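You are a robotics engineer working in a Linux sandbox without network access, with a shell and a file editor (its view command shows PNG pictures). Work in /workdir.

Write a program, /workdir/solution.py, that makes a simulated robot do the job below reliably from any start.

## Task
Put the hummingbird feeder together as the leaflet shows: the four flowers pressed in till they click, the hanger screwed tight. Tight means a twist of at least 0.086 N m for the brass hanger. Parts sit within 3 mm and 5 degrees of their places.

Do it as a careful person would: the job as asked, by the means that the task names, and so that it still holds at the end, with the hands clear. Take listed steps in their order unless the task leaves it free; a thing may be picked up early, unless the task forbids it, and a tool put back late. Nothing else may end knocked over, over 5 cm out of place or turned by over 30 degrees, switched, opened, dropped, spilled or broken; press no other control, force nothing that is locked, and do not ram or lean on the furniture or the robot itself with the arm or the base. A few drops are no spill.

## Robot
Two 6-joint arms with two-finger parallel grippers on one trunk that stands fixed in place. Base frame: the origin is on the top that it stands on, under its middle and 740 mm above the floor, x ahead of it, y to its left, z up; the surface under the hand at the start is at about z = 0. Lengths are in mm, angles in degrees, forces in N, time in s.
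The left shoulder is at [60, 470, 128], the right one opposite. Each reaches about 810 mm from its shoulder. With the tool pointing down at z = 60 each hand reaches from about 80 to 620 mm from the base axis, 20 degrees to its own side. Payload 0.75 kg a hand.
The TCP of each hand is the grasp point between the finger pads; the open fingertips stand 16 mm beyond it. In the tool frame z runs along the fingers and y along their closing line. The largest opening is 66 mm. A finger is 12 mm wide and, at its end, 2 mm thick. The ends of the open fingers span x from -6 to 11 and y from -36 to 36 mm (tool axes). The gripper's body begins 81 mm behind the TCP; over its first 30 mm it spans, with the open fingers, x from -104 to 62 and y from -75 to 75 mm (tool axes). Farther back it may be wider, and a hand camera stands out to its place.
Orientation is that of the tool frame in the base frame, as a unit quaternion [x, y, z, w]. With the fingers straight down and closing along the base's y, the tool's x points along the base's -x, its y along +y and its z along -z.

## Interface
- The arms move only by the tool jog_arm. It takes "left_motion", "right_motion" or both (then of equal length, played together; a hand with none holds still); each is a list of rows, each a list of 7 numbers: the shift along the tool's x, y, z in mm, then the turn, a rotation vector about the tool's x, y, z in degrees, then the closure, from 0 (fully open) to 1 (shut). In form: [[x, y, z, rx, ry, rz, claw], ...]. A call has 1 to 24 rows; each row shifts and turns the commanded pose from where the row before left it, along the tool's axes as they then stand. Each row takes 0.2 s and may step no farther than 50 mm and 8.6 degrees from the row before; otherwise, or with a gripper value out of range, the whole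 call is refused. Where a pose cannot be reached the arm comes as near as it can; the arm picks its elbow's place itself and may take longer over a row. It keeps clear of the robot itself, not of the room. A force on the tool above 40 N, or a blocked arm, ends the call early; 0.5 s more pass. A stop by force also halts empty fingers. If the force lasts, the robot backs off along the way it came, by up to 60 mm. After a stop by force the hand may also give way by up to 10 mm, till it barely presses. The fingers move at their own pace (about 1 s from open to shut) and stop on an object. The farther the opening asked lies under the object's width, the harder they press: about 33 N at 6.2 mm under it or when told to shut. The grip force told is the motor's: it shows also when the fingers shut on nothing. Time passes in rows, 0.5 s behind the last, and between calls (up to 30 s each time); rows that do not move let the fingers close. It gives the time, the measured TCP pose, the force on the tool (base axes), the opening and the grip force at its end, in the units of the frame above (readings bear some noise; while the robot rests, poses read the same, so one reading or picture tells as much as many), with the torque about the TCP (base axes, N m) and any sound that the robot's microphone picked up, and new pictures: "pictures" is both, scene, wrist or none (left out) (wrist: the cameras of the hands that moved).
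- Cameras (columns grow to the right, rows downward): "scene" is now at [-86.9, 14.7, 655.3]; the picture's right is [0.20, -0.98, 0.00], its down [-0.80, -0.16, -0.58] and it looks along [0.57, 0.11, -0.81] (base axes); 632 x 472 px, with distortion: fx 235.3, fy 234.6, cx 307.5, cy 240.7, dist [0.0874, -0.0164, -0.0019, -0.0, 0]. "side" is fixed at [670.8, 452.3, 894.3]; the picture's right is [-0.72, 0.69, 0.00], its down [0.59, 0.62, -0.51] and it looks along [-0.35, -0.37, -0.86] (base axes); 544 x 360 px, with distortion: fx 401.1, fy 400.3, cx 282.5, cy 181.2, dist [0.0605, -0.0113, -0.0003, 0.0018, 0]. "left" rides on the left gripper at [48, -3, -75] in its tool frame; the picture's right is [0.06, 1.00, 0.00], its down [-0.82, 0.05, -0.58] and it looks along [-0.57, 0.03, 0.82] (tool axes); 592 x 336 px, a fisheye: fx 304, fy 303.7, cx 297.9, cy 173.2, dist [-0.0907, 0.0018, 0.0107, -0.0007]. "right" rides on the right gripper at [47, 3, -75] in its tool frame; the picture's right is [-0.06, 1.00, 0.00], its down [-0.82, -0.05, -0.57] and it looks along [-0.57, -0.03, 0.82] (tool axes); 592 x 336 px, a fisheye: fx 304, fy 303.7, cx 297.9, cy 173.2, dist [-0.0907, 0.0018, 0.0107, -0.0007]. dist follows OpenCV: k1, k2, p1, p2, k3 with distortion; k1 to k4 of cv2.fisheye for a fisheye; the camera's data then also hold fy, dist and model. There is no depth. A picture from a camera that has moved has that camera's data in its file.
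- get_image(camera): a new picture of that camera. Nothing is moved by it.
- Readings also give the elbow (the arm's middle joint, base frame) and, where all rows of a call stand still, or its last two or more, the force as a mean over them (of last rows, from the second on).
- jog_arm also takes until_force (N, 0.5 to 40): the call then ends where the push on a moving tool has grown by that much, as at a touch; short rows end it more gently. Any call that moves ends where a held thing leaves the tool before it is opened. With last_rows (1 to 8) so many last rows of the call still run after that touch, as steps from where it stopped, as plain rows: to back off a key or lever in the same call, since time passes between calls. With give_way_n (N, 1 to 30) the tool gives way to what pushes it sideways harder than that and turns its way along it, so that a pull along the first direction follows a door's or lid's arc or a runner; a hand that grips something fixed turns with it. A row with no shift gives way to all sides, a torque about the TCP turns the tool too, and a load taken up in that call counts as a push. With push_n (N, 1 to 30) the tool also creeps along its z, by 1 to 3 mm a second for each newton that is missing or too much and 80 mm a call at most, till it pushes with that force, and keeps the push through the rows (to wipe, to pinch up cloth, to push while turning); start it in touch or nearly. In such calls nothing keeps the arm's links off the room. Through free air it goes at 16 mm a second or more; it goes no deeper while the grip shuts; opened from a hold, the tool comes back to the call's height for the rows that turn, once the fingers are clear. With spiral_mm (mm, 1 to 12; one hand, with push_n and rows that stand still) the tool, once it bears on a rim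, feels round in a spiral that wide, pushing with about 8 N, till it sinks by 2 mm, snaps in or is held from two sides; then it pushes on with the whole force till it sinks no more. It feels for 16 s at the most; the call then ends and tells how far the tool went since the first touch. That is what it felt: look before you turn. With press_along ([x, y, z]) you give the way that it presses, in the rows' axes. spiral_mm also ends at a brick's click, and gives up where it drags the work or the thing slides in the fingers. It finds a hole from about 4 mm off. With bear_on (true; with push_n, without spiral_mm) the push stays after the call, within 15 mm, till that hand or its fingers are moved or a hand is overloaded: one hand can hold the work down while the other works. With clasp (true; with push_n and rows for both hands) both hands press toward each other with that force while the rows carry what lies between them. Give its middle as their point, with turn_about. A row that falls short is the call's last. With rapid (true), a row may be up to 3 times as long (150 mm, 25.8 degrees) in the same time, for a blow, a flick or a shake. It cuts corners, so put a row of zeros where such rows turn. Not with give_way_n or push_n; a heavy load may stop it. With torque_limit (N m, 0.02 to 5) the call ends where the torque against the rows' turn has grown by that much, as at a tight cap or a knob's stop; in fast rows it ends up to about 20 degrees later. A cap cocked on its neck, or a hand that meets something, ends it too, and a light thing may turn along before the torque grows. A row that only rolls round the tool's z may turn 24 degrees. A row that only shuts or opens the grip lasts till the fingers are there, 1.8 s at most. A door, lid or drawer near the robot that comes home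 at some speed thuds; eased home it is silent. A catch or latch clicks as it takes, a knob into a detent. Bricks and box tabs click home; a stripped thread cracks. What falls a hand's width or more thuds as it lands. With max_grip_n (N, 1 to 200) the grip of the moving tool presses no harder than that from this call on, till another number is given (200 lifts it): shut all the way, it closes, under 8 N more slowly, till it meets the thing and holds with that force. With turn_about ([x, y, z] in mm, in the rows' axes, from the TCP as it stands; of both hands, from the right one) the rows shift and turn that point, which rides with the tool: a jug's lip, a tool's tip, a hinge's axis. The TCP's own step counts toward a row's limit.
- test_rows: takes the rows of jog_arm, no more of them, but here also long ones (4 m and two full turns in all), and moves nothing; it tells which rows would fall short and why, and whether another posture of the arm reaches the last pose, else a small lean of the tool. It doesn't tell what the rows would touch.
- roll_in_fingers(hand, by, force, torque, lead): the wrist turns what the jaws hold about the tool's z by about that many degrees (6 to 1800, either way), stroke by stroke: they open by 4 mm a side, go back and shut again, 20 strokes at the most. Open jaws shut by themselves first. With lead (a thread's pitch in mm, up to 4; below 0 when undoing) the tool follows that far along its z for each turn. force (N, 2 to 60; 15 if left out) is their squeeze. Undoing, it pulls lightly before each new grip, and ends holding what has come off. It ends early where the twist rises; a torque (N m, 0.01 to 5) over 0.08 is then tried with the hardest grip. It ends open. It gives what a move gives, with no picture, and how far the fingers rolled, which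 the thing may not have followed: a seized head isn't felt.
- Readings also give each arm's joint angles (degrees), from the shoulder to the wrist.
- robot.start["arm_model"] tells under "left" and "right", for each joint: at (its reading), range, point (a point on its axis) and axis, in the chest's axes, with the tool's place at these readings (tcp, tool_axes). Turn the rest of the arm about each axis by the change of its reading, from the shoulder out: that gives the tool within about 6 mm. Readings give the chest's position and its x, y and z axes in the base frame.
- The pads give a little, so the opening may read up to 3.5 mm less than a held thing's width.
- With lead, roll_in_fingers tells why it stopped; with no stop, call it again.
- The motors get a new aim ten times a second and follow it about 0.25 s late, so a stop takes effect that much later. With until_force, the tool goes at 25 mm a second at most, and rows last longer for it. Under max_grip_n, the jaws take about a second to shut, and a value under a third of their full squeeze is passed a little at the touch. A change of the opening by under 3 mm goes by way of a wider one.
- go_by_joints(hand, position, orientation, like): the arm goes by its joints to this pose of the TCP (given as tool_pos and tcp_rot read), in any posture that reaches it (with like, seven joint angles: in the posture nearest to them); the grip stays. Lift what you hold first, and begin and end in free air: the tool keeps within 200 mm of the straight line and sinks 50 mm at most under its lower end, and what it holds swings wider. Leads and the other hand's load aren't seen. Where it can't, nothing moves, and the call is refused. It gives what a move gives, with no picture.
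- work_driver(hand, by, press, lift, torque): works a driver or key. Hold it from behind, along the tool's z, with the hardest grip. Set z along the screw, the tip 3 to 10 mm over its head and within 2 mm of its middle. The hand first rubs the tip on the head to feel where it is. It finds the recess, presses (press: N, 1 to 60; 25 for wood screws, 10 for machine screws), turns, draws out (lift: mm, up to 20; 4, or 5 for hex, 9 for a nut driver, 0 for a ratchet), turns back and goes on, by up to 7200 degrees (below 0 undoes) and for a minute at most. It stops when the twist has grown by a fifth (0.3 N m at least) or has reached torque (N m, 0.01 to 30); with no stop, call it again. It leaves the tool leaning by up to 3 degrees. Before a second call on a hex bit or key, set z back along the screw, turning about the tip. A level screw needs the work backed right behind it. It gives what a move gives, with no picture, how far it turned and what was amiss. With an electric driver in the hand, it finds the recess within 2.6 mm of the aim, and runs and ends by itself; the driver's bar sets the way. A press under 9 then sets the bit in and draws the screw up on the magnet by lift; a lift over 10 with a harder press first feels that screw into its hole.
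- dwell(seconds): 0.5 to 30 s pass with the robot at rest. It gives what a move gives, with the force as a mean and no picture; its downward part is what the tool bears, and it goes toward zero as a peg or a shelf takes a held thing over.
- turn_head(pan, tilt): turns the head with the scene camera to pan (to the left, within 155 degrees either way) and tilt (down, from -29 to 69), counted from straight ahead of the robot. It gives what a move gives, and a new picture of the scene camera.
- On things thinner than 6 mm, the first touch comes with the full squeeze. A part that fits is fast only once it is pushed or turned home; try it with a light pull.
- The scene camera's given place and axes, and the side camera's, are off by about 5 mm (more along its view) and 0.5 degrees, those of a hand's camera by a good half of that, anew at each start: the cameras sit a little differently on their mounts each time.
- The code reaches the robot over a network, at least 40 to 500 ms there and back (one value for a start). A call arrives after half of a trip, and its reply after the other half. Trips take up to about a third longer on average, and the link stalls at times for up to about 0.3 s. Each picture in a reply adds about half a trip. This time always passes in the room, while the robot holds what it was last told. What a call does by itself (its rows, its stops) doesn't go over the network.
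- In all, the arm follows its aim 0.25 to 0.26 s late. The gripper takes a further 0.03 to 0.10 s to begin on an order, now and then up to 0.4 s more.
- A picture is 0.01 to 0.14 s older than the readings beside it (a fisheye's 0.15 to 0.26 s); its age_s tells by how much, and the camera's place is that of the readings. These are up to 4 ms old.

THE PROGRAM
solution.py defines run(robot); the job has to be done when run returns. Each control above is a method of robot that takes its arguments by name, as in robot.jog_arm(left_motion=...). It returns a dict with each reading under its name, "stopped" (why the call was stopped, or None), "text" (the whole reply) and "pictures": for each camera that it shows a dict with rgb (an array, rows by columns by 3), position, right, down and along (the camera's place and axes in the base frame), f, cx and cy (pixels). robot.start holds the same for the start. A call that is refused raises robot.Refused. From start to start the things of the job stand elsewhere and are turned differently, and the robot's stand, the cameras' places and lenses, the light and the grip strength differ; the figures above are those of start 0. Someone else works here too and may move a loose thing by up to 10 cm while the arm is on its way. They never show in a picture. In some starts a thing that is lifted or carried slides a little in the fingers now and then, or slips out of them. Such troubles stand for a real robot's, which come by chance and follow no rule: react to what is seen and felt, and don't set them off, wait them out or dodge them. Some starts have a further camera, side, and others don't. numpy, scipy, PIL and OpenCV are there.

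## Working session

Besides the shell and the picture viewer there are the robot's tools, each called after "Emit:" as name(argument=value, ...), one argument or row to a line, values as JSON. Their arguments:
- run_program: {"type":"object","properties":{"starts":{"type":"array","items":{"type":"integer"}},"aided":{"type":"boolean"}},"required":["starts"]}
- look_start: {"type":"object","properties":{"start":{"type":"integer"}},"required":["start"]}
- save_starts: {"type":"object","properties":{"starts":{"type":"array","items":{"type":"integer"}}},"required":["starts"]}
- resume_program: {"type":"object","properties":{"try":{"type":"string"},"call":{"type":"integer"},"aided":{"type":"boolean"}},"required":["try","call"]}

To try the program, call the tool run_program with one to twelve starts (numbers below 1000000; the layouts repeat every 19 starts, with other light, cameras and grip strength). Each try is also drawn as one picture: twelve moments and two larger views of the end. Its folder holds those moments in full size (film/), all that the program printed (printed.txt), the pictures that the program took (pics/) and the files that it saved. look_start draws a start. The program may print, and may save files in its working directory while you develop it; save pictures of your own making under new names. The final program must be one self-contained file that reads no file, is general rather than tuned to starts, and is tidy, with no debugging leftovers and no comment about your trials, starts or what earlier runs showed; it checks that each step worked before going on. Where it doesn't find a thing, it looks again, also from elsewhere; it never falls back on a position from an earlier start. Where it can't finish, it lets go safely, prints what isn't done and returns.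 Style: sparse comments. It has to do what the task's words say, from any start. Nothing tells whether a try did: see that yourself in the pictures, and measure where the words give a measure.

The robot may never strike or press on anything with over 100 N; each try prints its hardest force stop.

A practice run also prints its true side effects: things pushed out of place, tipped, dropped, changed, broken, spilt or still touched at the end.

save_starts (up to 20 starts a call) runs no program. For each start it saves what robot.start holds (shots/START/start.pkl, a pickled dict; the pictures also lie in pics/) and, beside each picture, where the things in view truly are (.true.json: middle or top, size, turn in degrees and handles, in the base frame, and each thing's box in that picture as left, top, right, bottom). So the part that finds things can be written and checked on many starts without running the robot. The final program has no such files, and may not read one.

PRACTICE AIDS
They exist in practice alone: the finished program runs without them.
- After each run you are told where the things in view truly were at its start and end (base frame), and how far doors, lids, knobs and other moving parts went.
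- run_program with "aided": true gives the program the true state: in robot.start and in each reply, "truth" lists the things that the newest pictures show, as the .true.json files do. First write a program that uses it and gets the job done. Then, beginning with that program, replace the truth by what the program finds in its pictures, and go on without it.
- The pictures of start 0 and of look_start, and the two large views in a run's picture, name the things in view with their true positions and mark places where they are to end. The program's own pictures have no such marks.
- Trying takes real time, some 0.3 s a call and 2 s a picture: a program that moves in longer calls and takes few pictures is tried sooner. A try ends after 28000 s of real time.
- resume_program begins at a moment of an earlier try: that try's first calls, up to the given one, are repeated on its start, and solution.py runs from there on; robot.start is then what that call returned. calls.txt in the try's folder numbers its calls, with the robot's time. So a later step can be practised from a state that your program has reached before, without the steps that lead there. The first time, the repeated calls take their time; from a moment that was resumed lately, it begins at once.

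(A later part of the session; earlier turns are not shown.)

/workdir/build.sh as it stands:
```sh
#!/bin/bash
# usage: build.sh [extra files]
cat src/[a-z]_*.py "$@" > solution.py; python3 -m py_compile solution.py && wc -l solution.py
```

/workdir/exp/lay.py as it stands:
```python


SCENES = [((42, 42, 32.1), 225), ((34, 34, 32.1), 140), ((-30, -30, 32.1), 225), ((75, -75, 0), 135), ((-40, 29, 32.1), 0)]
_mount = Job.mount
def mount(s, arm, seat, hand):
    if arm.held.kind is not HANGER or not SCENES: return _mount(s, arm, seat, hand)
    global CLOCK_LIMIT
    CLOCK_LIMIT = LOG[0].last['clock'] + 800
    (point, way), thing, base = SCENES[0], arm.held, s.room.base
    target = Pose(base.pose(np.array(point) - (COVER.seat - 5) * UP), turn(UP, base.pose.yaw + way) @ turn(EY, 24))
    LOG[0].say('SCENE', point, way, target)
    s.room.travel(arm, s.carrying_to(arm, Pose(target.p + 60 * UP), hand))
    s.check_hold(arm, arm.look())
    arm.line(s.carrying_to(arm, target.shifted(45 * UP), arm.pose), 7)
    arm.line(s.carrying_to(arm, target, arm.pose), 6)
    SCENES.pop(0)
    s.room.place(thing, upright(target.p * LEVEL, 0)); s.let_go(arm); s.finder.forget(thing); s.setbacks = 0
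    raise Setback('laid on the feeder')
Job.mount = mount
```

```bash
cd /workdir && cat src/e_room.py
```

```text
# ---------------------------------------------------------------- the table

CELL = 3.0
LEANING = 0.45   # the leaflet leans back by more than this
VIEWPOINTS = ((10, 0), (35, 0), (25, 40), (25, -40))   # lean and yaw of a hand that looks for a part
XS, YS = np.arange(-30, 1000, CELL), np.arange(-780, 780, CELL)


def from_above(view, image, z):
    return view.sample(image, view.project(lattice(XS, YS, z)).reshape(len(XS), len(YS), 2))


def square(size):
    return np.ones((int(size / CELL),) * 2, np.uint8)


def pressure(gaps, margin):
    return (excess(margin, gaps) ** 2).sum(axis=-1)


class Room:
    """What stands where, and how the hands can move among it."""

    def __init__(self, arms):
        self.arms = arms
        self.loose, self.feeder = [], []
        self.board = self.table = self.tall = None
        # The trunk and the arms' feet, as (x, y, radius, top).
        self.fixtures = [(0, 0, 45, 900)]
        self.fixtures += [(*arm.chain.shoulder[:2], *size) for arm in arms for size in ((105, 30), (65, 175))]

    @property
    def things(self):
        return self.feeder + self.loose

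    @property
    def base(self):
        """What the next part goes on."""
        return self.feeder[:2][-1]

    def partner(self, arm):
        return self.arms[1 - self.arms.index(arm)]

    def place(self, thing, pose):
        """Notes a thing's new pose; the parts of the feeder move as one."""
        change = pose * thing.pose.inv()
        for part in self.feeder if thing in self.feeder else []:
            part.pose = change * part.pose
        thing.pose = pose

    def fitted(self, kind):
        return [part for part in self.feeder if part.kind is kind]

    def seats(self, kind):
        points = self.feeder[1].pose(PORTS) if kind is FLOWER else [self.feeder[0].pose.p]
        return [Pose(point * LEVEL + kind.seat * UP) for point in points
                if all(norm((point - part.pose.p) * LEVEL) > 20 for part in self.fitted(kind))]

    def started(self, thing):
        """True for a flower in a port or the hanger on the rod, which have yet to be made fast."""
        kind, pose = thing.kind, thing.pose
        return (kind in (FLOWER, HANGER) and len(self.feeder) > 1 and pose.tilt < 15 and pose.p[2] < kind.mouth - 2
                and any(norm((pose.p - seat.p) * [1, 1, 0.5]) < 7 for seat in self.seats(kind)))

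    def supports(self, point, doubt):
        outside = self.from_board(point[None])[0] - 4
        heights = [0] * bool(outside > -doubt) + [BOARD_TOP] * bool(outside < doubt)
        if len(self.feeder) > 1 and norm((point - self.feeder[0].pose.p) * LEVEL) < 80 + doubt:
            heights += [FLOWER.mouth] + [kind.seat + 2 for kind in STEPS[1:] if self.seats(kind)][:1]
        return heights

    def chart(self, view):
        """Finds the table top, and takes wide stretches that are not plain table (the leaflet, the wall) as tall."""
        shades = np.log(cv2.GaussianBlur(view.rgb, (0, 0), 1) + 0.1 * view.light)
        slope = np.hypot(*np.gradient(shades, axis=(0, 1))).max(axis=2)
        usual = np.median(view.sample(slope, view.project(lattice(range(120, 480, 10), range(-300, 300, 10), 0))))
        labels = ndimage.label(cv2.morphologyEx(np.uint8(slope < max(3 * usual, 0.015)), cv2.MORPH_OPEN, disc(7)))[0]
        plain = np.uint8(labels == 1 + np.argmax(np.bincount(labels.ravel())[1:])) * np.uint8(255)
        outline = cv2.convexHull(cv2.findNonZero(from_above(view, plain, 0)))
        self.table = cv2.fillConvexPoly(np.zeros((len(XS), len(YS)), np.uint8), outline, 1)
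        other = from_above(view, ~plain & ~view.hidden, 0) > 127
        for thing in self.things:
            other &= np.hypot(XS[:, None] - thing.pose.p[0], YS - thing.pose.p[1]) > thing.kind.radius
        tall = cv2.erode(cv2.morphologyEx(np.uint8(other), cv2.MORPH_OPEN, square(270)), disc(5))
        tall[XS < 400] = 0
        self.tall = np.minimum(cv2.distanceTransform(1 - tall, cv2.DIST_L2, 5) * CELL, 500)

    def find_board(self, view):
        wood = np.uint8(from_above(view, view.mask('wood'), BOARD_TOP) > 127) & self.table & (self.tall > 0)
        wood = cv2.morphologyEx(cv2.morphologyEx(wood, cv2.MORPH_CLOSE, disc(7)), cv2.MORPH_OPEN, disc(17))
        outlines = cv2.findContours(wood, cv2.RETR_EXTERNAL, cv2.CHAIN_APPROX_SIMPLE)[0]
        for outline in sorted(outlines, key=cv2.contourArea):
            corners = np.array([XS[0], YS[0]]) + CELL * cv2.boxPoints(cv2.minAreaRect(outline))[:, ::-1]
            sides = np.array(sorted(np.diff(corners[:3], axis=0), key=norm, reverse=True))
            if abs(norm(sides) - 2 * BOARD_HALF).max() < 45:
                self.board = upright([*corners.mean(axis=0), 0], heading(sides[0]))
                self.refit_board(view)

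    def refit_board(self, view):
        options = dict(slack=(8, 8, 0.3), tilt=0.2, spin=2)
        fits = fit(view, BOARD, self.board, **options), search(view, BOARD, [self.board], 45, **options)
        found = max(fits, key=Fit.merit)
        if found.good(0.5, 60):
            self.board = upright(found.pose.p * LEVEL, found.pose.yaw)

    def from_tall(self, points):
        if self.tall is None:
            return np.full(points.shape[:-1], 500.0)
        cells = (points[..., 1::-1] - [YS[0], XS[0]]) / CELL
        return View.sample(self.tall, cells.reshape(-1, *cells.shape[-2:]), outside=500).reshape(points.shape[:-1])

    def from_board(self, points):
        if self.board is None:
            return np.full(points.shape[:-1], 500.0)
        outside = abs(self.board.inv()(points)[..., :2]) - BOARD_HALF
        return norm(excess(outside)) + np.minimum(outside.max(axis=-1), 0)

    def leads(self, view, kind):
        """Points toward which the view shows a patch like that kind's, the clearest first."""
        inner, outer = kind.footprint
        ticks = np.arange(-int(outer / CELL) - 8, int(outer / CELL) + 9) * CELL
        r = np.hypot(ticks, ticks[:, None])
        core, guard = (r >= inner) & (r <= outer), (r > outer + 10) & (r < outer + 22)
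        colour = from_above(view, view.mask(kind.shape.colour) & ~view.hidden, kind.marks[0])
        score = cv2.filter2D(np.float32(colour) / 255, -1, core / core.sum() - guard / guard.sum())
        score *= self.table & (self.tall > 0) & (XS[:, None] < 700)
        points = []
        while score.max() > 0.15 and len(points) < 9:
            i, j = np.unravel_index(np.argmax(score), score.shape)
            points.append(np.array([XS[i], YS[j], kind.marks[0]]))
            score[np.hypot(XS[:, None] - XS[i], YS - YS[j]) < outer + 12] = 0
        return points

    def isolate(self, view, thing):
        """The view without whatever might be taken for that thing or might hide it."""
        others = [(other.kind.shape, other.pose) for other in self.things if other not in [thing] + self.feeder[:2]]
        return view.without([(shape, pose) for shape, pose in others if thing.shape.colour in ('red', shape.colour)])

    def unexplained(self, view, kinds, margin):
        """The view without the known things of those kinds' colour; the basin and the cover may lie on each other."""
        colour = kinds[0].shape.colour
        pieces = [(shape, thing.pose) for thing in self.things for shape in (thing.kind.shape, thing.kind.shape.inset)]
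        alike = [(shape, pose) for shape, pose in pieces if shape and shape.colour == colour != 'red']
        return view.without(alike, margin)

    def gaps(self, poses, outline, ignore=None):
        """For each pose of this outline of balls: its gap to the table, then to each thing in the room."""
        points, radii = np.float32(poses(outline[:, :3])), outline[:, 3]
        x, y, z = np.moveaxis(points, -1, 0)

        def gap(level, top):
            return (np.maximum(level, z - top) - radii).min(axis=-1)

        def to_post(cx, cy, radius, top):
            return gap(np.hypot(x - cx, y - cy) - radius, top)

        gaps = [gap(-np.inf, 0), gap(self.from_tall(points - LEANING * z[..., None] * EX) - 8, 290),
                gap(self.from_board(points), BOARD_TOP)] + [to_post(*fixture) for fixture in self.fixtures]
        for thing in self.things:
            if thing is not ignore and not (ignore in self.feeder and thing in self.feeder):
                berth = 3 * (thing.kind in (FLOWER, CUP) and ignore is not None and ignore.kind is STRAY)
                discs = [(r + berth, *thing.pose(height * UP)) for r, height in thing.kind.outline]
                slant = norm(thing.pose.axis[:2])
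                gaps.append(np.min([to_post(cx, cy, r, cz + r * slant) for r, cx, cy, cz in discs], axis=0))
        return np.stack(gaps, axis=-1)

    def touches(self, pose, outline):
        return self.gaps(pose, outline)[2:].min() < 0

    def on_feeder(self, thing):
        return norm((thing.pose(thing.shape.points) - self.feeder[0].pose.p) * LEVEL).min() < BASIN.radius

    def gap_to_partner(self, arm, poses, outline):
        other = self.partner(arm)
        hand, (_, _, joints) = other.balls(), other.chain.frames(other.q + other.bias)
        body = np.vstack([np.c_[other.pose(hand[:, :3]), hand[:, 3]], balls(rod(joints[2], joints[3], 8), 45)])
        if other.held:
            body = np.vstack([body - [0, 0, sinking, 0] for sinking in (0, 20, 40)])
        distance, nearest = cKDTree(body[:, :3]).query(poses(outline[:, :3]))
        return (distance - body[nearest, 3] - outline[:, 3]).min(axis=-1)[..., None]

    def travel(self, arm, goal):
        """Goes up, across and down; no higher than needed, so that what slips does not fall far."""
        chain, outline = arm.chain, arm.balls()
        start, end = arm.q + arm.bias, chain.joints(goal)
        if not chain.allows(end - arm.bias, 1.5):
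            raise Setback(f'the {arm.side} arm cannot reach')
        ends = chain.pose(np.array([start, end]))
        all_known = len(self.things) == 1 + sum(kind.count for kind in STEPS)
        floor = 25 if arm.held and all_known else 115
        routes = []
        for height in range(0, 331, 22):
            raised = chain.within_reach(ends.shifted(excess(height, ends.p[:, 2:]) * UP))
            tops = chain.joints(raised, np.array([start[5], end[5]]))
            way = np.linspace(*tops, 16), np.linspace(start, tops[0], 4), np.linspace(end, tops[1], 4)
            poses = chain.pose(np.vstack(way))
            gaps = np.c_[self.gaps(poses, outline, arm.held), self.gap_to_partner(arm, poses, outline)]
            across, legs, given = gaps[:16].min(axis=0), gaps[16:].min(axis=0), gaps[[16, 20]].min(axis=0)
            cost = (height + pressure(across[:1], floor) + pressure(across[1:], 28)
                    + 10 * pressure(legs, np.minimum(given, 15)))
            clear = np.minimum(across, legs + 3) > np.minimum(given - 2, 0)
            if clear.all() and chain.allows(tops - arm.bias, 1.5).all():
                routes.append((cost, [top for top, q in zip(tops, (start, end)) if abs(top - q).max() > 0.1] + [end]))
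        if not routes:
            raise Setback(f'no clear way for the {arm.side} arm')
        arm.follow(np.array(min(routes, key=lambda route: route[0])[1]))

    def face(self, arm, point, distance, lean, yaw=0):
        """Brings the hand's camera to look at the point, as nearly from that side as there is room."""
        yaws, leans, farther = combinations(np.arange(-90, 91, 15), np.arange(-30, 56, 5), [0, 35, 70])
        R = hand_turn(heading(point - arm.chain.shoulder) + yaws, leans)
        hands = Pose(point - apply(R, arm.mount.p + np.outer(distance + farther, SIGHT)), R)
        gaps = np.c_[self.gaps(hands, arm.balls(), arm.held), self.gap_to_partner(arm, hands, arm.balls())]
        sight = balls(arm.mount.p + np.outer(np.linspace(0, distance - 35, 12), SIGHT), 0)
        cost = (arm.chain.strain(hands) + ((leans - lean) / 8) ** 2 + ((yaws - yaw) / 25) ** 2 + (farther / 30) ** 2
                + pressure(gaps[:, :1], 110) / 50 + pressure(gaps[:, 1:], 40) / 50
                + pressure(self.gap_to_partner(arm, hands, sight), 20) / 20)
        cost[(gaps.min(axis=1) < 8) | (gaps[:, -1] < 25)] = np.inf
        if np.isinf(cost.min()):
            raise Setback(f'the {arm.side} hand has no room to look')
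        self.travel(arm, hands[np.argmin(cost)])

    def park(self, *arms):
        """The hand that is farther from the feeder leaves first."""
        for arm in sorted(arms, key=lambda arm: -sum(norm(arm.pose.p - part.pose.p) for part in self.feeder)):
            if abs(arm.q + arm.bias - arm.chain.joints(arm.home)).max() > 8:
                self.travel(arm, arm.home)
            if not arm.in_step:
                arm.go_home_by_joints()
            if not arm.grip:
                arm.opening = OPENING


class Finder:
    """Keeps the room up to date: the head camera gives leads, and a hand's camera follows them up."""

    def __init__(self, robot, room):
        self.robot, self.room = robot, room
        self.calibration = Calibration(room.arms)
        self.hints, self.viewpoint = [], VIEWPOINTS[0]
        self.basin_seen = self.fallen = False
        self.random = np.random.default_rng(0)

    def missing(self, kinds):
        if BASIN in kinds:
            return [] if self.basin_seen else [BASIN]
        return [kind for kind in kinds if sum(thing.kind.name == kind.name for thing in self.room.things) < kind.count]

    def forget(self, thing):
        if thing in self.room.feeder:
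            self.basin_seen, self.room.feeder[0].place = False, None
        elif thing in self.room.loose:
            self.room.loose.remove(thing)
        self.hints.append((HANGER if thing.kind is STRAY else thing.kind, thing.pose(thing.shape.middle)))

    def survey(self, needed, groups=([BASIN], [COVER], [CUP], [FLOWER, HANGER])):
        room = self.room
        room.park(*room.arms)
        view = View(self.robot.turn_head(pan=0, tilt=55)['pictures']['scene']).without_robot()
        room.chart(view)
        if room.board is None:
            room.find_board(view)
        for thing in room.feeder[:1] + room.loose:
            held = any(arm.held is thing for arm in room.arms)
            if not (held or room.started(thing) or self.still_there(view, thing)):
                self.forget(thing)
        hints, self.hints = self.hints, []
        for kinds in groups:
            self.look_for(kinds, self.likely_places(view, kinds, [point for kind, point in hints if kind in kinds]))
            if self.fallen and needed is HANGER and needed in kinds:
                self.look_over_feeder()
            self.look_for(kinds, self.other_places(kinds, needed))
            if not room.feeder:
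                raise Setback('the basin is not to be seen')

    def look_for(self, kinds, places):
        for point in places:
            if not self.missing(kinds):
                break
            self.inspect(point, kinds)

    def still_there(self, view, thing):
        marks = view.project(thing.pose(np.outer(thing.kind.marks, UP)))
        return any(norm(view.project(point) - marks).min() < 8 for point in self.room.leads(view, thing.kind))

    def likely_places(self, view, kinds, hints):
        room = self.room
        for point in room.leads(room.unexplained(view, kinds, 5), kinds[-1]):
            if room.unexplained(view, kinds, 6).shows(view.project([point]))[0]:
                yield point
        yield from hints
        if room.board is not None and HANGER in kinds:
            yield from room.board([[-55, 0, 30], [55, 0, 30]])

    def other_places(self, kinds, needed):
        room = self.room
        for point in sorted(lattice(range(150, 601, 150), range(-450, 451, 150), 15), key=lambda p: norm(p - 300 * EX)):
            if BASIN not in kinds and (needed not in kinds or any(thing.kind is needed for thing in room.loose)):
                break
            if room.from_tall(point[None])[0] > 0 and room.gaps(Pose(point), balls(20 * UP, 0))[3:8].min() > 20:
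                yield point

    def inspect(self, point, kinds):
        room = self.room
        arm = min(room.arms, key=lambda arm: norm(point - arm.chain.shoulder) + 1000 * bool(arm.held))
        lean, yaw = self.viewpoint
        room.face(arm, point, *((290, 30) if BASIN in kinds else (240, lean)), yaw)
        view = arm.look()
        if room.from_board(point[None])[0] < 80:
            room.refit_board(view)
        while self.missing(kinds):
            rest = room.unexplained(view, kinds, 3)
            spots = [spot for spot in room.leads(rest, self.missing(kinds)[-1])
                     if angle(spot - view.pose.p, point - view.pose.p) < 26]
            sightings = (recognise(rest, self.missing(kinds), spot, room, self.fallen) for spot in spots[:4])
            kind, found = next(filter(None, sightings), (None, None))
            if kind is None:
                break
            if kind is not BASIN:
                room.loose.append(Thing(kind, found.pose))
            elif not room.feeder:
                room.feeder.append(Thing(kind, upright(found.pose.p * LEVEL, found.pose.yaw)))
            self.basin_seen |= kind is BASIN
            self.register(room.feeder[0] if kind is BASIN else room.loose[-1], [(arm, view, found)])

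    def look_over_feeder(self):
        """A hanger that has fallen among the flowers is half hidden and needs views from all round."""
        room, evidence = self.room, []
        seen = [thing for thing in room.loose if thing.kind in (HANGER, STRAY)]
        if any(thing.kind is STRAY or room.started(thing) or not room.on_feeder(thing) for thing in seen):
            return
        for arm in room.arms:
            for yaw, lean in ((-45, 15), (0, -10), (45, 15)):
                room.face(arm, room.base.pose(25 * UP), 250, lean, yaw)
                evidence.append(self.brass_in(arm.look()))
            room.park(arm)
        spots = room.feeder[0].pose(self.random.uniform([-110, -110, 0], [110, 110, 90], (30000, 3)))
        pose, score = triangulate(evidence, spots, HANGER_CORE, self.random)
        if score > 0.25:
            hanger = Thing(HANGER if room.started(Thing(HANGER, pose)) else STRAY, pose)
            room.loose = [thing for thing in room.loose if thing not in seen] + [hanger]

    def brass_in(self, view):
        """The view set right by the feeder, and an image that is 1 on stray brass, 0 where some may hide, else -1."""
        room, base = self.room, self.room.base
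        found = locate(room.isolate(view, base), base, 25, slack=8, tilt=1, spin=FIXED)
        if found.good(0.5, 80):
            view.pose = base.pose * found.pose.inv() * view.pose
        alike = [(FLOWER.shape, flower.pose) for flower in room.fitted(FLOWER)] + [(base.shape.inset, base.pose)]
        rest = view.without(alike + [(BOARD, room.board)] * (room.board is not None), 3)
        behind_cup = view.silhouette(CUP.shape, room.feeder[-1].pose) > 0
        brass = np.clip(view.channel('brass') / 0.05 - 1, np.where(behind_cup, -0.2, -1), 1) * (rest.hidden == 0)
        return view, np.float32(np.where(view.silhouette(AROUND_FEEDER, room.feeder[0].pose), brass, -1))

    def register(self, thing, sights):
        """Takes a thing's pose from (arm, view, fit) triples; True if they also served to calibrate the arms."""
        for _, _, found in sights:
            spin = (found.pose.inv() * thing.pose).yaw
            found.pose = found.pose * upright([0, 0, 0], spin - wrap(spin, thing.kind.period))
        pose = sights[0][2].pose
        on_table = thing.kind is BASIN or thing.kind is COVER and pose.p[2] < 8 and pose.tilt < 4
        used = on_table and self.calibration.add(thing, sights)
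        if on_table:
            pose = self.calibration.pose(thing.place) if used else upright(pose.p * LEVEL, pose.yaw)
        self.room.place(thing, pose)
        return used

    def calibrate(self):
        """Each hand looks at its own fingers, then both look at the basin together from several sides."""
        room = self.room
        room.park(*room.arms)
        for arm in room.arms:
            arm.find_fingers()
        room.feeder, self.basin_seen, self.calibration = [], False, Calibration(room.arms)
        self.survey(None, [[BASIN]])
        basin = room.feeder[0]
        for yaw, lean in ((0, 30), (-35, 35), (35, 25)):
            for arm in room.arms:
                room.face(arm, basin.pose(20 * UP), 290, lean, yaw)
            views = [(arm, arm.look()) for arm in room.arms]
            sights = [(arm, view, turned_right(view, BASIN, locate(view, basin, 120, tilt=8))) for arm, view in views]
            if not all(found.good(0.6, 100) for _, _, found in sights) or not self.register(basin, sights):
                raise Setback('the views of the basin do not agree')
```

```bash
cd /workdir && cat src/f_plan.py
```

```text
# ---------------------------------------------------------------- planning

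REGRASP = 16


def hand_on(grip, pose, R):
    """The hand, turned by R, that has the part at this pose in that grip."""
    return Pose(pose(grip.point) - R @ np.array(grip.pinch, float), R)


def stance(pose):
    return 0 if pose.tilt < 10 else 180 if pose.tilt > 170 else pose.tilt


class Planner:
    """Chooses the arm, the hold and, where no hold suits both ends, a place on the table to regrasp at."""

    def __init__(self, room):
        self.room = room
        self.daring = 0
        self.random = np.random.default_rng(0)

    def opening(self, grip):
        return grip.opening - (grip.opening - grip.width) * self.daring / 35

    def ways(self, thing, pose, placing=False, back=60):
        """By arm and hold: the cost of the easiest hand that has the thing at this pose, and that hand."""
        kind, tilt = thing.kind, stance(pose)
        if tilt % 180:
            # As a last resort the hand may be rolled about a lying part's axis.
            sides, rolls = combinations([1, -1], 0 if placing else np.arange(-20, 21, 5))
            yaws, tilts = heading(pose.axis) + 90 + 90 * sides, tilt * sides
        else:
            yaws, tilts, rolls = pose.yaw + np.arange(0, 360, 15), np.full(24, tilt), np.zeros(24)
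        leans = wrap(np.array([[lean] for _, lean in kind.holds]) + tilts)
        R = turn(pose.axis, rolls) @ hand_turn(yaws, leans)
        hands = Pose([hand_on(grip, pose, turns).p for (grip, _), turns in zip(kind.holds, R)], R)
        chains = [arm.chain for arm in self.room.arms]
        costs = np.array([(chain.strain(hands) + chain.strain(hands.backed(back))) / 2 for chain in chains])
        costs += np.where(abs(leans) < 60, (leans / 14) ** 2 + 20 * np.sqrt(abs(rolls)), np.inf)
        costs += self.daring * self.random.random(costs.shape)
        for grip in kind.grips:
            rows = np.array([[other is grip] for other, _ in kind.holds])
            if grip.yaw is not None and not placing and (grip.height == RING.height or not tilt):
                costs[:, rows & (abs(wrap(angle(R[..., 1], pose.R[:, 1]) - grip.yaw, 180)) > grip.slack)] = np.inf
            rows = rows & np.isfinite(costs).any(axis=0)
            if rows.any():
                gaps = self.room.gaps(hands[rows], hand_balls(self.opening(grip), grip.width), thing)
                underside = excess(-grip.aside * pose.R[2, 0])
                cost = grip.cost + 2 * underside + 12 * np.exp(-excess(gaps[:, 1:]) / 5).sum(axis=1)
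                clear = (gaps[:, 0] > -1.5) & (gaps[:, 1:].min(axis=1) > -self.daring / 3)
                costs[:, rows] += np.where(clear, cost, np.inf)
        return costs.min(axis=2), hands[np.arange(len(leans)), costs.argmin(axis=2)]

    def can_take(self, thing):
        return np.isfinite(self.ways(thing, thing.pose)[0].min())

    def free_spots(self, thing):
        """A few well spread places with room for the thing and a leaning hand."""
        spots = lattice(range(190, 480, 20), range(-340, 341, 20), 0)
        gaps = self.room.gaps(Pose(spots), balls(-100 * UP, thing.kind.radius), thing)[:, 1:].min(axis=1)
        score = np.where(gaps > 25, np.minimum(gaps, 110) - 0.1 * norm(spots - thing.pose.p), -np.inf)
        for _ in range(5):
            if np.isfinite(score.max()):
                spot = spots[np.argmax(score)]
                score[norm(spots - spot) < 130] = -np.inf
                yield spot

    def resting_places(self, thing):
        kind = thing.kind
        return [kind.resting(spot, tilt, yaw) for spot in self.free_spots(thing)
                for tilt in kind.tilts[:2] for yaw in range(0, 360 if tilt else 1, 45)]

    def goals(self, thing):
        if thing.kind is BASIN:
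            return [Pose(self.basin_spot(thing)[0])]
        if thing.kind is STRAY:
            # Lying, it needs room below for a ring that is held askew.
            return [pose.shifted(12 * UP * bool(stance(pose))) for pose in self.resting_places(thing)]
        return self.room.seats(thing.kind)

    def stages(self, thing):
        """Poses to let go of it in, each with the costs of putting it there and of taking it up again."""
        kind = thing.kind
        for spot in self.free_spots(thing):
            for tilt in kind.tilts[:2]:
                for yaw in range(0, 360, 30) if tilt else [0]:
                    again = self.ways(thing, kind.resting(spot, tilt, yaw), placing=True)[0]
                    # A part that rests on its side also settles there when let go a little beyond level.
                    for release in (tilt, 100) if 0 < tilt < 90 else [tilt]:
                        pose = kind.resting(spot, release, yaw)
                        yield (pose, *self.ways(thing, pose, placing=True), again + 20 * (kind is FLOWER and not tilt))

    def plan(self, thing, seats, start, regrasp=False):
        """Given the costs at the start: the arm, the hold, the next pose, its hand, and whether that is a seat."""
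        kind = thing.kind
        too_steep = np.where([abs(lean) > kind.max_lean for _, lean in kind.holds], np.inf, 0)
        targets = []
        for seat in seats:
            costs, hands = self.ways(thing, seat, placing=True, back=kind.mouth - kind.seat + 35)
            targets.append((seat, costs + too_steep, hands))
        onward = np.array([costs for _, costs, _ in targets])
        if regrasp or (start + onward).min() > REGRASP:
            stages = list(self.stages(thing))
            targets += [stage[:3] for stage in stages]
            direct = onward
            put, take = (np.reshape([stage[k] for stage in stages], (-1, *start.shape)) for k in (1, 3))
            for _ in range(3):
                rest = REGRASP + (take + onward.min(axis=0)).min(axis=(1, 2), initial=np.inf)
                onward = np.concatenate([direct, put + rest[:, None, None]])
            onward[:len(seats)] += 1000 * regrasp
        total = start + onward
        if np.isinf(total.min()):
            raise Setback(f'no way to handle the {kind.name}')
        target, arm, hold = np.unravel_index(np.argmin(total), total.shape)
        return arm, hold, targets[target][0], targets[target][2][arm, hold], target < len(seats)

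    def basin_spot(self, basin):
        """The free place for the basin that both arms reach best, and how far it and the present one fall short."""
        spots = np.vstack([lattice(range(140, 480, 10), range(-250, 251, 10), 0), basin.pose.p * LEVEL])
        gaps = self.room.gaps(Pose(spots), balls(-200 * UP, BASIN.radius), basin)[:, 1:].min(axis=1)
        left, right = (norm((spots - arm.chain.shoulder) * LEVEL) for arm in self.room.arms)
        lack = excess(right, 505) + 0.7 * excess(left, 525) + 2 * excess(215, norm(spots)) + 100 * (gaps < -5)
        best = np.argmin(np.where(gaps > 12, lack + 0.3 * excess(35, gaps) + 0.05 * (left + right), np.inf))
        return spots[best], lack[best], lack[-1]
```

```bash
cd /workdir && cat src/g_job.py
```

```text
# ---------------------------------------------------------------- the job

HOVER, DIP = 5.0, 6.5
TIGHT = 0.16


def reconcile(thing, base, sights, tilt):
    """The poses of a part and of the feeder's base from (view's number, view, part, fit), less each view's error."""
    centre = thing.pose.p
    spread = ([4] * 3 + [np.radians(tilt)] * 3 + [30, 30, 0.2, 0.002, 0.002, 1]
              + [0.01, 0.01, 1.5, 0.007, 0.007, 0.001] + [2.1, 2.1, 1.5, 0.007, 0.007, 0.01])
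    H, g = np.diag(1 / np.square(spread)), np.zeros(24)
    for k, view, part, found in sights:
        middle = Pose(part.shape.middle)
        guess = part.pose * middle
        J = np.zeros((6, 24))
        for first in (0 if part is thing else 6, 12 + 6 * k):
            J[:, first:first + 6] = np.eye(6)
            J[:3, first + 3:first + 6] = np.cross(np.eye(3), guess.p - centre).T
        weighted = J.T @ np.linalg.inv(found.spread(view))
        H += weighted @ J
        g += weighted @ guess.error_to(found.pose * middle)
    steps = np.linalg.solve(H, g).reshape(4, 6)
    return [Pose(centre + step[:3], exp(step[3:])) * part.pose.shifted(-centre)
            for part, step in zip((thing, base), steps)]


def squeezed(grip, in_hand):
    """How a part lies in the hand once the pads have centred it."""
    R = swing(in_hand.axis, in_hand.axis * [1, 0, 1]) @ in_hand.R
    if grip.yaw == 0:
        R = swing(R[:, 1], EY * np.sign(R[1, 1])) @ R
    return Pose(in_hand(grip.point) * [1, 0, 1] - R @ grip.point, R)


class Job:
    def __init__(self, robot):
        self.robot = robot
        self.arms = []
        self.arms += [Arm(robot, side, self.arms) for side in ('left', 'right')]
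        self.room = Room(self.arms)
        self.finder, self.planner = Finder(robot, self.room), Planner(self.room)
        self.calibrated = False
        self.setbacks = self.misses = self.doubts = 0
        self.twists = []

    def remaining(self):
        return [kind for kind in STEPS for _ in range(kind.count - len(self.room.fitted(kind)))]

    def spare_clicks(self):
        """Flowers that have clicked and not popped out again, less those counted as fitted."""
        return sum(arm.clicks for arm in self.arms) - len(self.room.fitted(FLOWER))

    def run(self):
        rounds = 0
        while self.remaining() and self.setbacks < 12 and rounds < 70:
            rounds += 1
            self.planner.daring = min(3 * self.setbacks, 15)
            self.finder.viewpoint = VIEWPOINTS[max(self.setbacks - 1, 0) % len(VIEWPOINTS)]
            if self.attempt(self.advance, self.remaining()[0]):
                self.doubt_flowers()
            else:
                self.setbacks += 1
                self.finder.fallen = True
                for arm in self.arms:
                    self.attempt(self.recover, arm)
        for arm in self.arms:
            if arm.held and not self.attempt(self.put_aside, arm):
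                self.attempt(self.lower_and_let_go, arm)
            self.attempt(self.room.park, arm)
        undone = [kind.name for kind in self.remaining()] + ["a flower's click"] * -self.spare_clicks()
        print('Not done: ' + ', '.join(undone) if undone else 'The feeder is put together.')

    def doubt_flowers(self):
        """While a click is lacking, the flowers count as loose in turn, the latest first, and are pushed again."""
        flowers = self.room.fitted(FLOWER)
        if self.spare_clicks() >= 0:
            self.doubts = 0
        elif self.doubts < 2 * len(flowers):
            print('A click is lacking.')
            flower = flowers[0 if self.doubts else -1]
            self.room.feeder.remove(flower)
            self.room.loose.append(flower)
            self.doubts += 1

    def attempt(self, action, *arguments):
        try:
            action(*arguments)
            return True
        except (Setback, self.robot.Refused, ValueError, cv2.error) as setback:
            print('Setback:', setback)
            return False

    def advance(self, kind):
        """Looks round, then moves one thing: a part toward its seat, or the basin to where both arms reach it."""
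        room, planner = self.room, self.planner
        if not self.calibrated:
            self.finder.calibrate()
            self.calibrated = True
        self.finder.survey(kind)
        arm = next((arm for arm in self.arms if arm.held), None)
        thing = arm.held if arm else self.choose(kind)
        seats = planner.goals(thing)
        if not arm:
            costs, hands = planner.ways(thing, thing.pose)
            if room.started(thing):
                return self.make_fast(thing, costs, hands)
            k, hold = planner.plan(thing, seats, costs)[:2]
            arm = self.arms[k]
            self.reach_for(arm, thing, thing.kind.holds[hold][0], hands[k, hold])
            self.close_on(arm, thing)
            arm.held, self.misses = thing, 0
            self.lift(arm)
        self.check_hold(arm, arm.look())
        slid = arm.grip is RING and norm(arm.in_hand(RING.point) - RING.pinch) > 10
        target, hand, final = planner.plan(thing, seats, self.present_hold(arm), regrasp=slid or self.misses > 1)[2:]
        if final and thing.kind in STEPS:
            self.mount(arm, target, hand)
        else:
            self.set_down(arm, target, hand)

    def choose(self, kind):
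        room, basin = self.room, self.room.feeder[0]
        between_arms = np.mean([arm.home.p for arm in self.arms], axis=0) - 80 * EX
        parts = sorted((thing for thing in room.loose if thing.kind.name == kind.name),
                       key=lambda thing: norm(thing.pose.p - between_arms))
        for part in parts:
            if room.started(part) or room.on_feeder(part) and self.planner.can_take(part):
                return part
        _, lack, present_lack = self.planner.basin_spot(basin)
        pressing = lack < 10 or kind is CUP or self.setbacks > 1
        if kind is not HANGER and present_lack > lack + (12 if pressing else 40) and self.planner.can_take(basin):
            return basin
        within_reach = list(filter(self.planner.can_take, parts))
        if not within_reach:
            for part in parts:
                self.finder.forget(part)
            raise Setback(f'no {kind.name} is ' + ('within reach' if parts else 'to be seen'))
        return within_reach[self.setbacks // 3 % len(within_reach)]

    # Taking and leaving

    def reach_for(self, arm, thing, grip, hand):
        self.room.park(self.room.partner(arm))
        arm.opening = self.planner.opening(grip)
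        self.room.travel(arm, hand.backed(60))
        arm.grip = grip
        for back in (22, 0):
            hand = self.retarget(arm, thing, hand)
            arm.line(hand.backed(back))
        if grip is not FINGERTIPS:
            arm.settle(self.retarget(arm, thing, hand, may_hide=True), 1.3)

    def retarget(self, arm, thing, hand, may_hide=False):
        """Looks at the thing again, and gives the hand's pose for where it is now. Up close the fingers may hide it."""
        if thing.kind is STRAY or thing.kind is HANGER and self.room.started(thing):
            self.follow_feeder(arm, thing)
            return hand_on(arm.grip, thing.pose, hand.R)
        view, z = self.room.isolate(arm.look(), thing), thing.pose.p[2]
        heights = self.room.supports(thing.pose.p, 15) if thing.kind is HANGER and not stance(thing.pose) else []
        propped = z > 19 or min(abs(thing.pose.tilt - tilt) for tilt in thing.kind.tilts) > 6
        fits = [locate(view, thing, 25, (height - z) * UP, slack=(15, 15, 6), tilt=5 if propped else 1.5, yaw=8)
                for height in [height for height in heights if abs(height - z) < 20] or [z]]
        found = max(fits, key=lambda found: found.share)
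        if not (found.good(0.5) or found.good(0.4, 100)) or norm((found.pose.p - thing.pose.p) * LEVEL) > 22:
            if may_hide:
                return hand
            self.finder.forget(thing)
            raise Setback(f'the {thing.kind.name} is not where it was')
        pose, spin = turned_right(view, thing.kind, found).pose, 0
        if stance(pose) % 180 and stance(thing.pose) % 180:
            spin = heading(pose.axis) - heading(thing.pose.axis)
        elif arm.grip.yaw is not None:
            spin = wrap(heading(pose.R[:, 1]) + arm.grip.yaw - heading(hand.R[:, 1]), 180)
        self.room.place(thing, upright(pose.p, pose.yaw) if thing.kind is BASIN else pose)
        return hand_on(arm.grip, pose, turn(UP, spin) @ hand.R)

    def close_on(self, arm, thing):
        if thing.kind is STRAY and norm(thing.pose(arm.grip.point) - arm.pose(arm.grip.pinch)) > 5:
            self.finder.forget(thing)
            raise Setback('something is in the way of the fingers')
        arm.open(0)
        arm.in_hand = squeezed(arm.grip, arm.pose.inv() * thing.pose)
        if abs(arm.width - arm.grip.width + 0.5) > 3.5:
            self.finder.forget(thing)
            raise Setback(f'the {thing.kind.name} is not properly gripped')

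    def lift(self, arm):
        part = arm.pose * arm.in_hand
        on_rod = norm((part.p - self.room.feeder[0].pose.p) * LEVEL) < 10 and arm.held.kind is not BASIN
        arm.line(arm.pose.shifted(max(20, on_rod * (arm.held.kind.mouth + 10 - part.p[2])) * UP))

    def check_hold(self, arm, view):
        """Sees how the thing lies in the fingers; it may have slid or swung."""
        thing = arm.held
        if not arm.holding:
            raise Setback(f'the {thing.kind.name} has left the fingers')
        view, shape, by_ring = self.room.isolate(view, thing), thing.kind.shape, arm.grip is RING
        options = dict(tilt=10, spin=FIXED if by_ring else 10)
        found = fit(view, shape, arm.pose * arm.in_hand, **options)
        if found.share < (0.25 if by_ring else 0.75) or found.count < 8:
            pinch = Pose(arm.grip.pinch)
            moves = (range(-15, 21, 5), 0) if by_ring else ([0, 7, 14], [0, -15, 15, -35, 35, -60, 60])
            guesses = [arm.pose * pinch * Pose(slide * UP, turn(EY, pivot)) * pinch.inv() * arm.in_hand
                       for slide, pivot in zip(*combinations(*moves))]
            found = max(found, search(view, shape, guesses, 8, keep=8, **options), key=Fit.merit)
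        if found.good(0.5, 15):
            arm.in_hand = arm.pose.inv() * found.pose
        self.room.place(thing, arm.pose * arm.in_hand)
        return found

    def present_hold(self, arm):
        """Costs by arm and hold that leave only the one nearest to how the thing is held."""
        axis, holds = arm.in_hand.axis, arm.held.kind.holds
        lean = np.degrees(np.arctan2(-axis[0], -axis[2]))
        off = [abs(wrap(lean - other)) + 1000 * (grip is not arm.grip) for grip, other in holds]
        costs = np.full((2, len(holds)), np.inf)
        costs[self.arms.index(arm), np.argmin(off)] = 0
        return costs

    def carrying_to(self, arm, target, hand):
        """The pose near that hand which has the held thing at the target's point and along its axis."""
        part = hand * arm.in_hand
        part = Pose(target.p, swing(part.axis, target.axis) @ part.R)
        if arm.held.kind is COVER:
            # The leaflet has the ports in line with the basin's spokes.
            part = Pose(part.p, turn(UP, wrap(self.room.feeder[0].pose.yaw - part.yaw, 30)) @ part.R)
        return part * arm.in_hand.inv()

    def set_down(self, arm, target, hand):
        thing = arm.held
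        self.room.travel(arm, self.carrying_to(arm, target.shifted(20 * UP), hand))
        self.check_hold(arm, arm.look())
        arm.line(self.carrying_to(arm, target.shifted(6 * UP), arm.pose), 7)
        arm.line(self.carrying_to(arm, target.shifted(-2 * UP), arm.pose), 3, learn=False)
        rest = arm.pose * arm.in_hand
        self.room.place(thing, Pose(rest.p * LEVEL + target.p * UP, swing(rest.axis, target.axis) @ rest.R))
        self.let_go(arm)
        self.finder.forget(thing)

    def let_go(self, arm):
        arm.held = None
        if arm.opening == 0:
            arm.press(2)
        arm.open(max(arm.grip.opening, min(arm.width + 10, OPENING) * (arm.opening == 0)))
        arm.grip = None
        arm.line(arm.chain.within_reach(arm.pose.backed(45)), 8)

    def recover(self, arm):
        """Brings the hand into free air after a setback, still holding what it carries."""
        thing = arm.held
        if thing:
            self.room.place(thing, arm.pose * arm.in_hand)
            if not self.room.started(thing):
                if arm.holding:
                    return self.lift(arm)
                self.room.place(thing, upright(thing.pose.p * LEVEL, thing.pose.yaw))
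                self.finder.forget(thing)
        if arm.grip:
            self.let_go(arm)

    def put_aside(self, arm):
        spots = self.planner.resting_places(arm.held) or [arm.held.kind.resting(arm.pose.p * LEVEL, 0, 0)]
        self.set_down(arm, *self.planner.plan(arm.held, spots, self.present_hold(arm))[2:4])

    def lower_and_let_go(self, arm):
        drop = self.room.gaps(arm.pose, arm.balls(), arm.held).min()
        arm.line(arm.pose.shifted(-excess(drop) * UP), learn=False)
        self.let_go(arm)

    # Putting together

    def watch(self, point, *arms):
        """Brings these hands' cameras to look on from the side."""
        for arm in arms:
            self.room.face(arm, point, 250, 30, self.finder.viewpoint[1])

    def measure(self, arm, thing):
        """Both hands' cameras tell where the thing is against the feeder."""
        room, base = self.room, self.room.base
        views = [arm.look(), room.partner(arm).look()]
        own = arm.held and self.check_hold(arm, views[0])
        tilt = FIXED if thing.kind is HANGER else 10
        sights = []
        for k, whole in enumerate(views):
            view, shift = room.isolate(whole, base), np.zeros(3)
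            found = locate(view, base, 25, slack=6, tilt=1.5, spin=10)
            if found.good(0.5, 80):
                sights.append((k, view, base, found))
                shift = found.pose.p - base.pose.p
            for flower in (part for part in room.feeder if part.kind is FLOWER):
                view = room.isolate(whole, flower)
                found = fit(view, flower.shape, flower.pose.shifted(shift), slack=4, tilt=1.5, spin=5)
                if found.good(0.75, 30):
                    sights.append((k, view, flower, found))
            view = room.isolate(whole, thing)
            found = own if own and not k else locate(view, thing, 8, shift, slack=6, tilt=tilt, spin=10)
            if found.good(0.4, 15):
                sights.append((k, view, thing, found))
        for subject in (base, thing):
            if not any(sight[2] is subject for sight in sights):
                if subject is not arm.held:
                    self.finder.forget(subject)
                raise Setback(f'the {subject.kind.name} is not to be seen')
        thing.pose, pose = reconcile(thing, base, sights, 5 * tilt)
        room.place(base, upright(pose.p * LEVEL + base.kind.seat * UP, pose.yaw))
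        arm.in_hand = arm.pose.inv() * thing.pose

    def mount(self, arm, seat, hand):
        thing, base = arm.held, self.room.base
        kind, on_base = thing.kind, base.pose.inv() * seat
        depth = kind.mouth - kind.seat
        self.room.travel(arm, self.carrying_to(arm, seat.shifted((depth + 18) * UP), hand))
        self.watch(seat.p * LEVEL + (0.6 * kind.mouth + 10) * UP, self.room.partner(arm))
        self.misses += 1
        self.enter(arm, on_base.shifted(depth * UP))
        if kind is HANGER:
            return self.screw(arm, thing)
        seat = base.pose * on_base
        arm.line(self.carrying_to(arm, seat.shifted(-UP), arm.pose), 5, learn=False)
        thing.pose = Pose(seat.p, (arm.pose * arm.in_hand).R)
        self.press_home(arm, thing)
        self.accept(arm, thing)

    def press_home(self, arm, thing):
        if thing.kind is not FLOWER:
            arm.press(7)
        for force in (9, 12, 15, 18):
            if thing.kind is FLOWER and self.spare_clicks() < 1:
                arm.press(force)
        self.let_go(arm)

    def enter(self, arm, mouth):
        """Lines the held part up over the mouth and dips it; after a miss it lifts and tries a little aside."""
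        thing, base = arm.held, self.room.base
        for attempt in range(9):
            aside = turn(UP, 137.5 * attempt) @ EX * (0.4 + 0.15 * attempt) * (attempt > 1)
            self.line_up(arm, mouth.shifted(aside))
            before = arm.q
            part = arm.pose(arm.in_hand.p)
            arm.dip(part, part[2] - (base.pose * mouth).p[2] + DIP)
            self.measure(arm, thing)
            off = thing.pose.p - (base.pose * mouth).p
            if off[2] < -1.7 and norm(off[:2]) < 6:
                return
            arm.follow(np.array([np.r_[arm.q[0], before[1] - 0.1, arm.q[2:]]]) + arm.bias, learn=False)
        raise Setback(f'the {thing.kind.name} does not go in')

    def line_up(self, arm, mouth):
        """Brings the held part a little above the mouth, onto the arc along which it will dip."""
        thing = arm.held
        for _ in range(6):
            self.measure(arm, thing)
            target, sinking = self.room.base.pose * mouth, arm.dip_per_degree(thing.pose.p)
            rise, height = sinking / sinking[2], thing.pose.p[2] - target.p[2]
            goal = self.carrying_to(arm, target.shifted(HOVER * rise), arm.pose)
            shift = target.p + height * rise - thing.pose.p
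            if norm(shift) > 6 or abs(height - HOVER) > 4 or np.degrees(norm(arm.pose.error_to(goal)[3:])) > 2.2:
                if self.room.gaps(goal, hand_balls(arm.width), thing).min() < 0:
                    raise Setback(f'no room to line up the {thing.kind.name}')
                arm.line(goal, 6)
            elif norm(shift) > 0.7:
                arm.nudge(thing.pose.p, shift)
            if norm(shift) < 1.5 and abs(height - HOVER) < 4:
                return

    def accept(self, arm, thing):
        """Counts the part as fitted once it is seen in its place. For a flower the click tells more than the eye."""
        room = self.room
        self.measure(arm, thing)
        off = min((thing.pose.p - seat.p for seat in room.seats(thing.kind)), key=norm)
        within = (2.5, 2.5, 5) if thing.kind is not FLOWER else (4, 7, 10) if self.spare_clicks() < 1 else 20
        if np.greater([norm(off[:2]), abs(off[2]), thing.pose.tilt], within).any():
            raise Setback(f'the {thing.kind.name} does not sit right')
        thing.pose = upright(thing.pose.p - off, thing.pose.yaw)
        if thing.kind is COVER:
            thing.shape = COVER_ON_BASIN
        room.loose.remove(thing)
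        room.feeder.append(thing)
        self.setbacks = 0
        print(f'The {thing.kind.name} is in, seen {norm(off):.1f} mm from its place.')

    def make_fast(self, thing, costs, hands):
        """Goes on with a part that is in the feeder: screws the hanger, or pushes a flower with the fingertips."""
        hold = thing.kind.holds.index((thing.kind.grips[0], 0))
        k = np.argmin(costs[:, hold])
        if np.isinf(costs[k, hold]):
            raise Setback(f'the {thing.kind.name} is out of reach')
        arm, grip = self.arms[k], RING if thing.kind is HANGER else FINGERTIPS
        self.reach_for(arm, thing, grip, hand_on(grip, thing.pose, hands.R[k, hold]))
        if thing.kind is HANGER:
            self.close_on(arm, thing)
            return self.screw(arm, thing)
        self.press_home(arm, thing)
        self.watch(thing.pose.p, self.room.partner(arm))
        self.accept(arm, thing)

    def screw(self, arm, hanger):
        """Half turns with regrips, pressing down so that the feeder does not turn along."""
        self.room.park(self.room.partner(arm))
        arm.held = None
        for _ in range(14):
            if self.stroke(arm, hanger):
                break
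            arm.press(2)
            arm.open(50)
            arm.send([arm.aim - [0, 0, 0, 0, 0, 180]])
            self.follow_feeder(arm, hanger)
            arm.settle(hand_on(RING, hanger.pose, hand_turn(heading(arm.pose.R[:, 1]) - 90)), 1.3)
            self.close_on(arm, hanger)
        else:
            raise Setback('the hanger does not get tight')
        self.let_go(arm)
        self.follow_feeder(arm, hanger)
        self.watch(hanger.pose.p, arm, self.room.partner(arm))
        self.accept(arm, hanger)

    def follow_feeder(self, arm, hanger):
        """Finds the feeder anew; the hanger goes with it, on its axis once it is on the rod."""
        base = self.room.base
        found = locate(self.room.isolate(arm.look(), base), base, 25, slack=(8, 8, 2), tilt=1, spin=FIXED)
        if found.good(0.5, 80):
            shift = (found.pose.p - base.pose.p) * LEVEL
            on_axis = upright([*found.pose.p[:2], hanger.pose.p[2]], hanger.pose.yaw)
            hanger.pose = hanger.pose.shifted(shift) if hanger.kind is STRAY else on_axis
            self.room.place(base, base.pose.shifted(shift))

    def stroke(self, arm, hanger):
        """Turns the hanger about its own axis to the wrist's end; True once the twist shows that it is tight."""
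        start, roll, done = arm.pose, arm.q[5], 0
        centre = Pose((start * arm.in_hand).p)
        while roll + done < 149:
            free = min(np.median(self.twists + [0.08] * 3), 0.14)
            seating = np.mean(self.twists[-2:] or 0) > free + 0.06
            step = min(6 if seating else 30, 150 - roll - done)
            angles = np.linspace(done, done + step, int(step / 7.6) + 2)[bool(done):]
            path = arm.chain.joints(centre * Pose(R=turn(UP, -angles)) * centre.inv() * start, roll + angles)
            arm.send([arm.pushing_aim(q, 16 if seating else 12) for q in path - arm.bias], wait=1)
            done, pose = done + step, arm.pose * arm.in_hand
            hanger.pose = upright([*pose.p[:2], np.clip(pose.p[2], HANGER.seat, HANGER.seat + 4)], pose.yaw)
            if not arm.holding:
                raise Setback('the hanger has left the fingers')
            self.twists.append(arm.twist)
            if len(self.twists) > 3 and np.mean(self.twists[-3:]) > free + TIGHT:
                return True
        return False


def run(robot):
    Job(robot).run()
```

```bash
cd /workdir && ./build.sh exp/logger.py exp/lay.py exp/resume_3103.py
```

```text
2112 solution.py
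```

Emit:
resume_program(
  try="024_start3103",
  call=299,
  aided=true,
)

```text
start 3103: the program ran to its end; ended at 1877 s after 728 calls; force stops 0; side effects: none; picture: runs/030_start3103/film.png
truly, at the start (base frame, mm): feeder basin middle [402.0, -95.0, 39.0], turned 88.0 degrees; feeder cover middle [380.0, 143.0, 14.0], turned 132.0 degrees; ant guard cup middle [154.0, 179.0, 11.0], turned 168.0 degrees; brass hanger middle [209.0, -300.0, 42.0], turned 160.0 degrees; feeder flower middle [211.0, -140.0, 12.0], turned 142.0 degrees; feeder flower middle [481.0, -364.0, 12.0], turned -77.0 degrees; feeder flower middle [262.0, -198.0, 12.0], turned -69.0 degrees; feeder flower middle [428.0, -288.0, 12.0], turned -46.0 degrees; drying board middle [320.0, -330.0, 14.0], turned -90.0 degrees; feeder leaflet middle [618.0, -67.0, 133.0], turned -92.0 degrees
truly, at the end (base frame, mm): feeder basin middle [224.0, 15.0, 39.0], turned 110.0 degrees; feeder cover middle [224.0, 15.0, 34.0], turned 80.0 degrees; ant guard cup middle [224.0, 15.0, 59.0], turned 175.0 degrees; brass hanger middle [224.0, 15.0, 111.0], turned 9.0 degrees; feeder flower middle [215.0, -32.0, 35.0], turned 125.0 degrees; feeder flower middle [233.0, 62.0, 35.0], turned 30.0 degrees; feeder flower middle [271.0, 6.0, 35.0], turned 95.0 degrees; feeder flower middle [177.0, 23.0, 35.0], turned -18.0 degrees; drying board middle [320.0, -330.0, 14.0], turned -90.0 degrees
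Setback: laid on the feeder
Setback: laid on the feeder
Setback: the right arm stopped: stopped in row 7 (right hand): the held thing left the tool; the commanded pose is now the measured one
Setback: laid on the feeder
Setback: laid on the feeder
Setback: laid on the feeder
The hanger is in, seen 0.8 mm from its place.
The feeder is put together.
```

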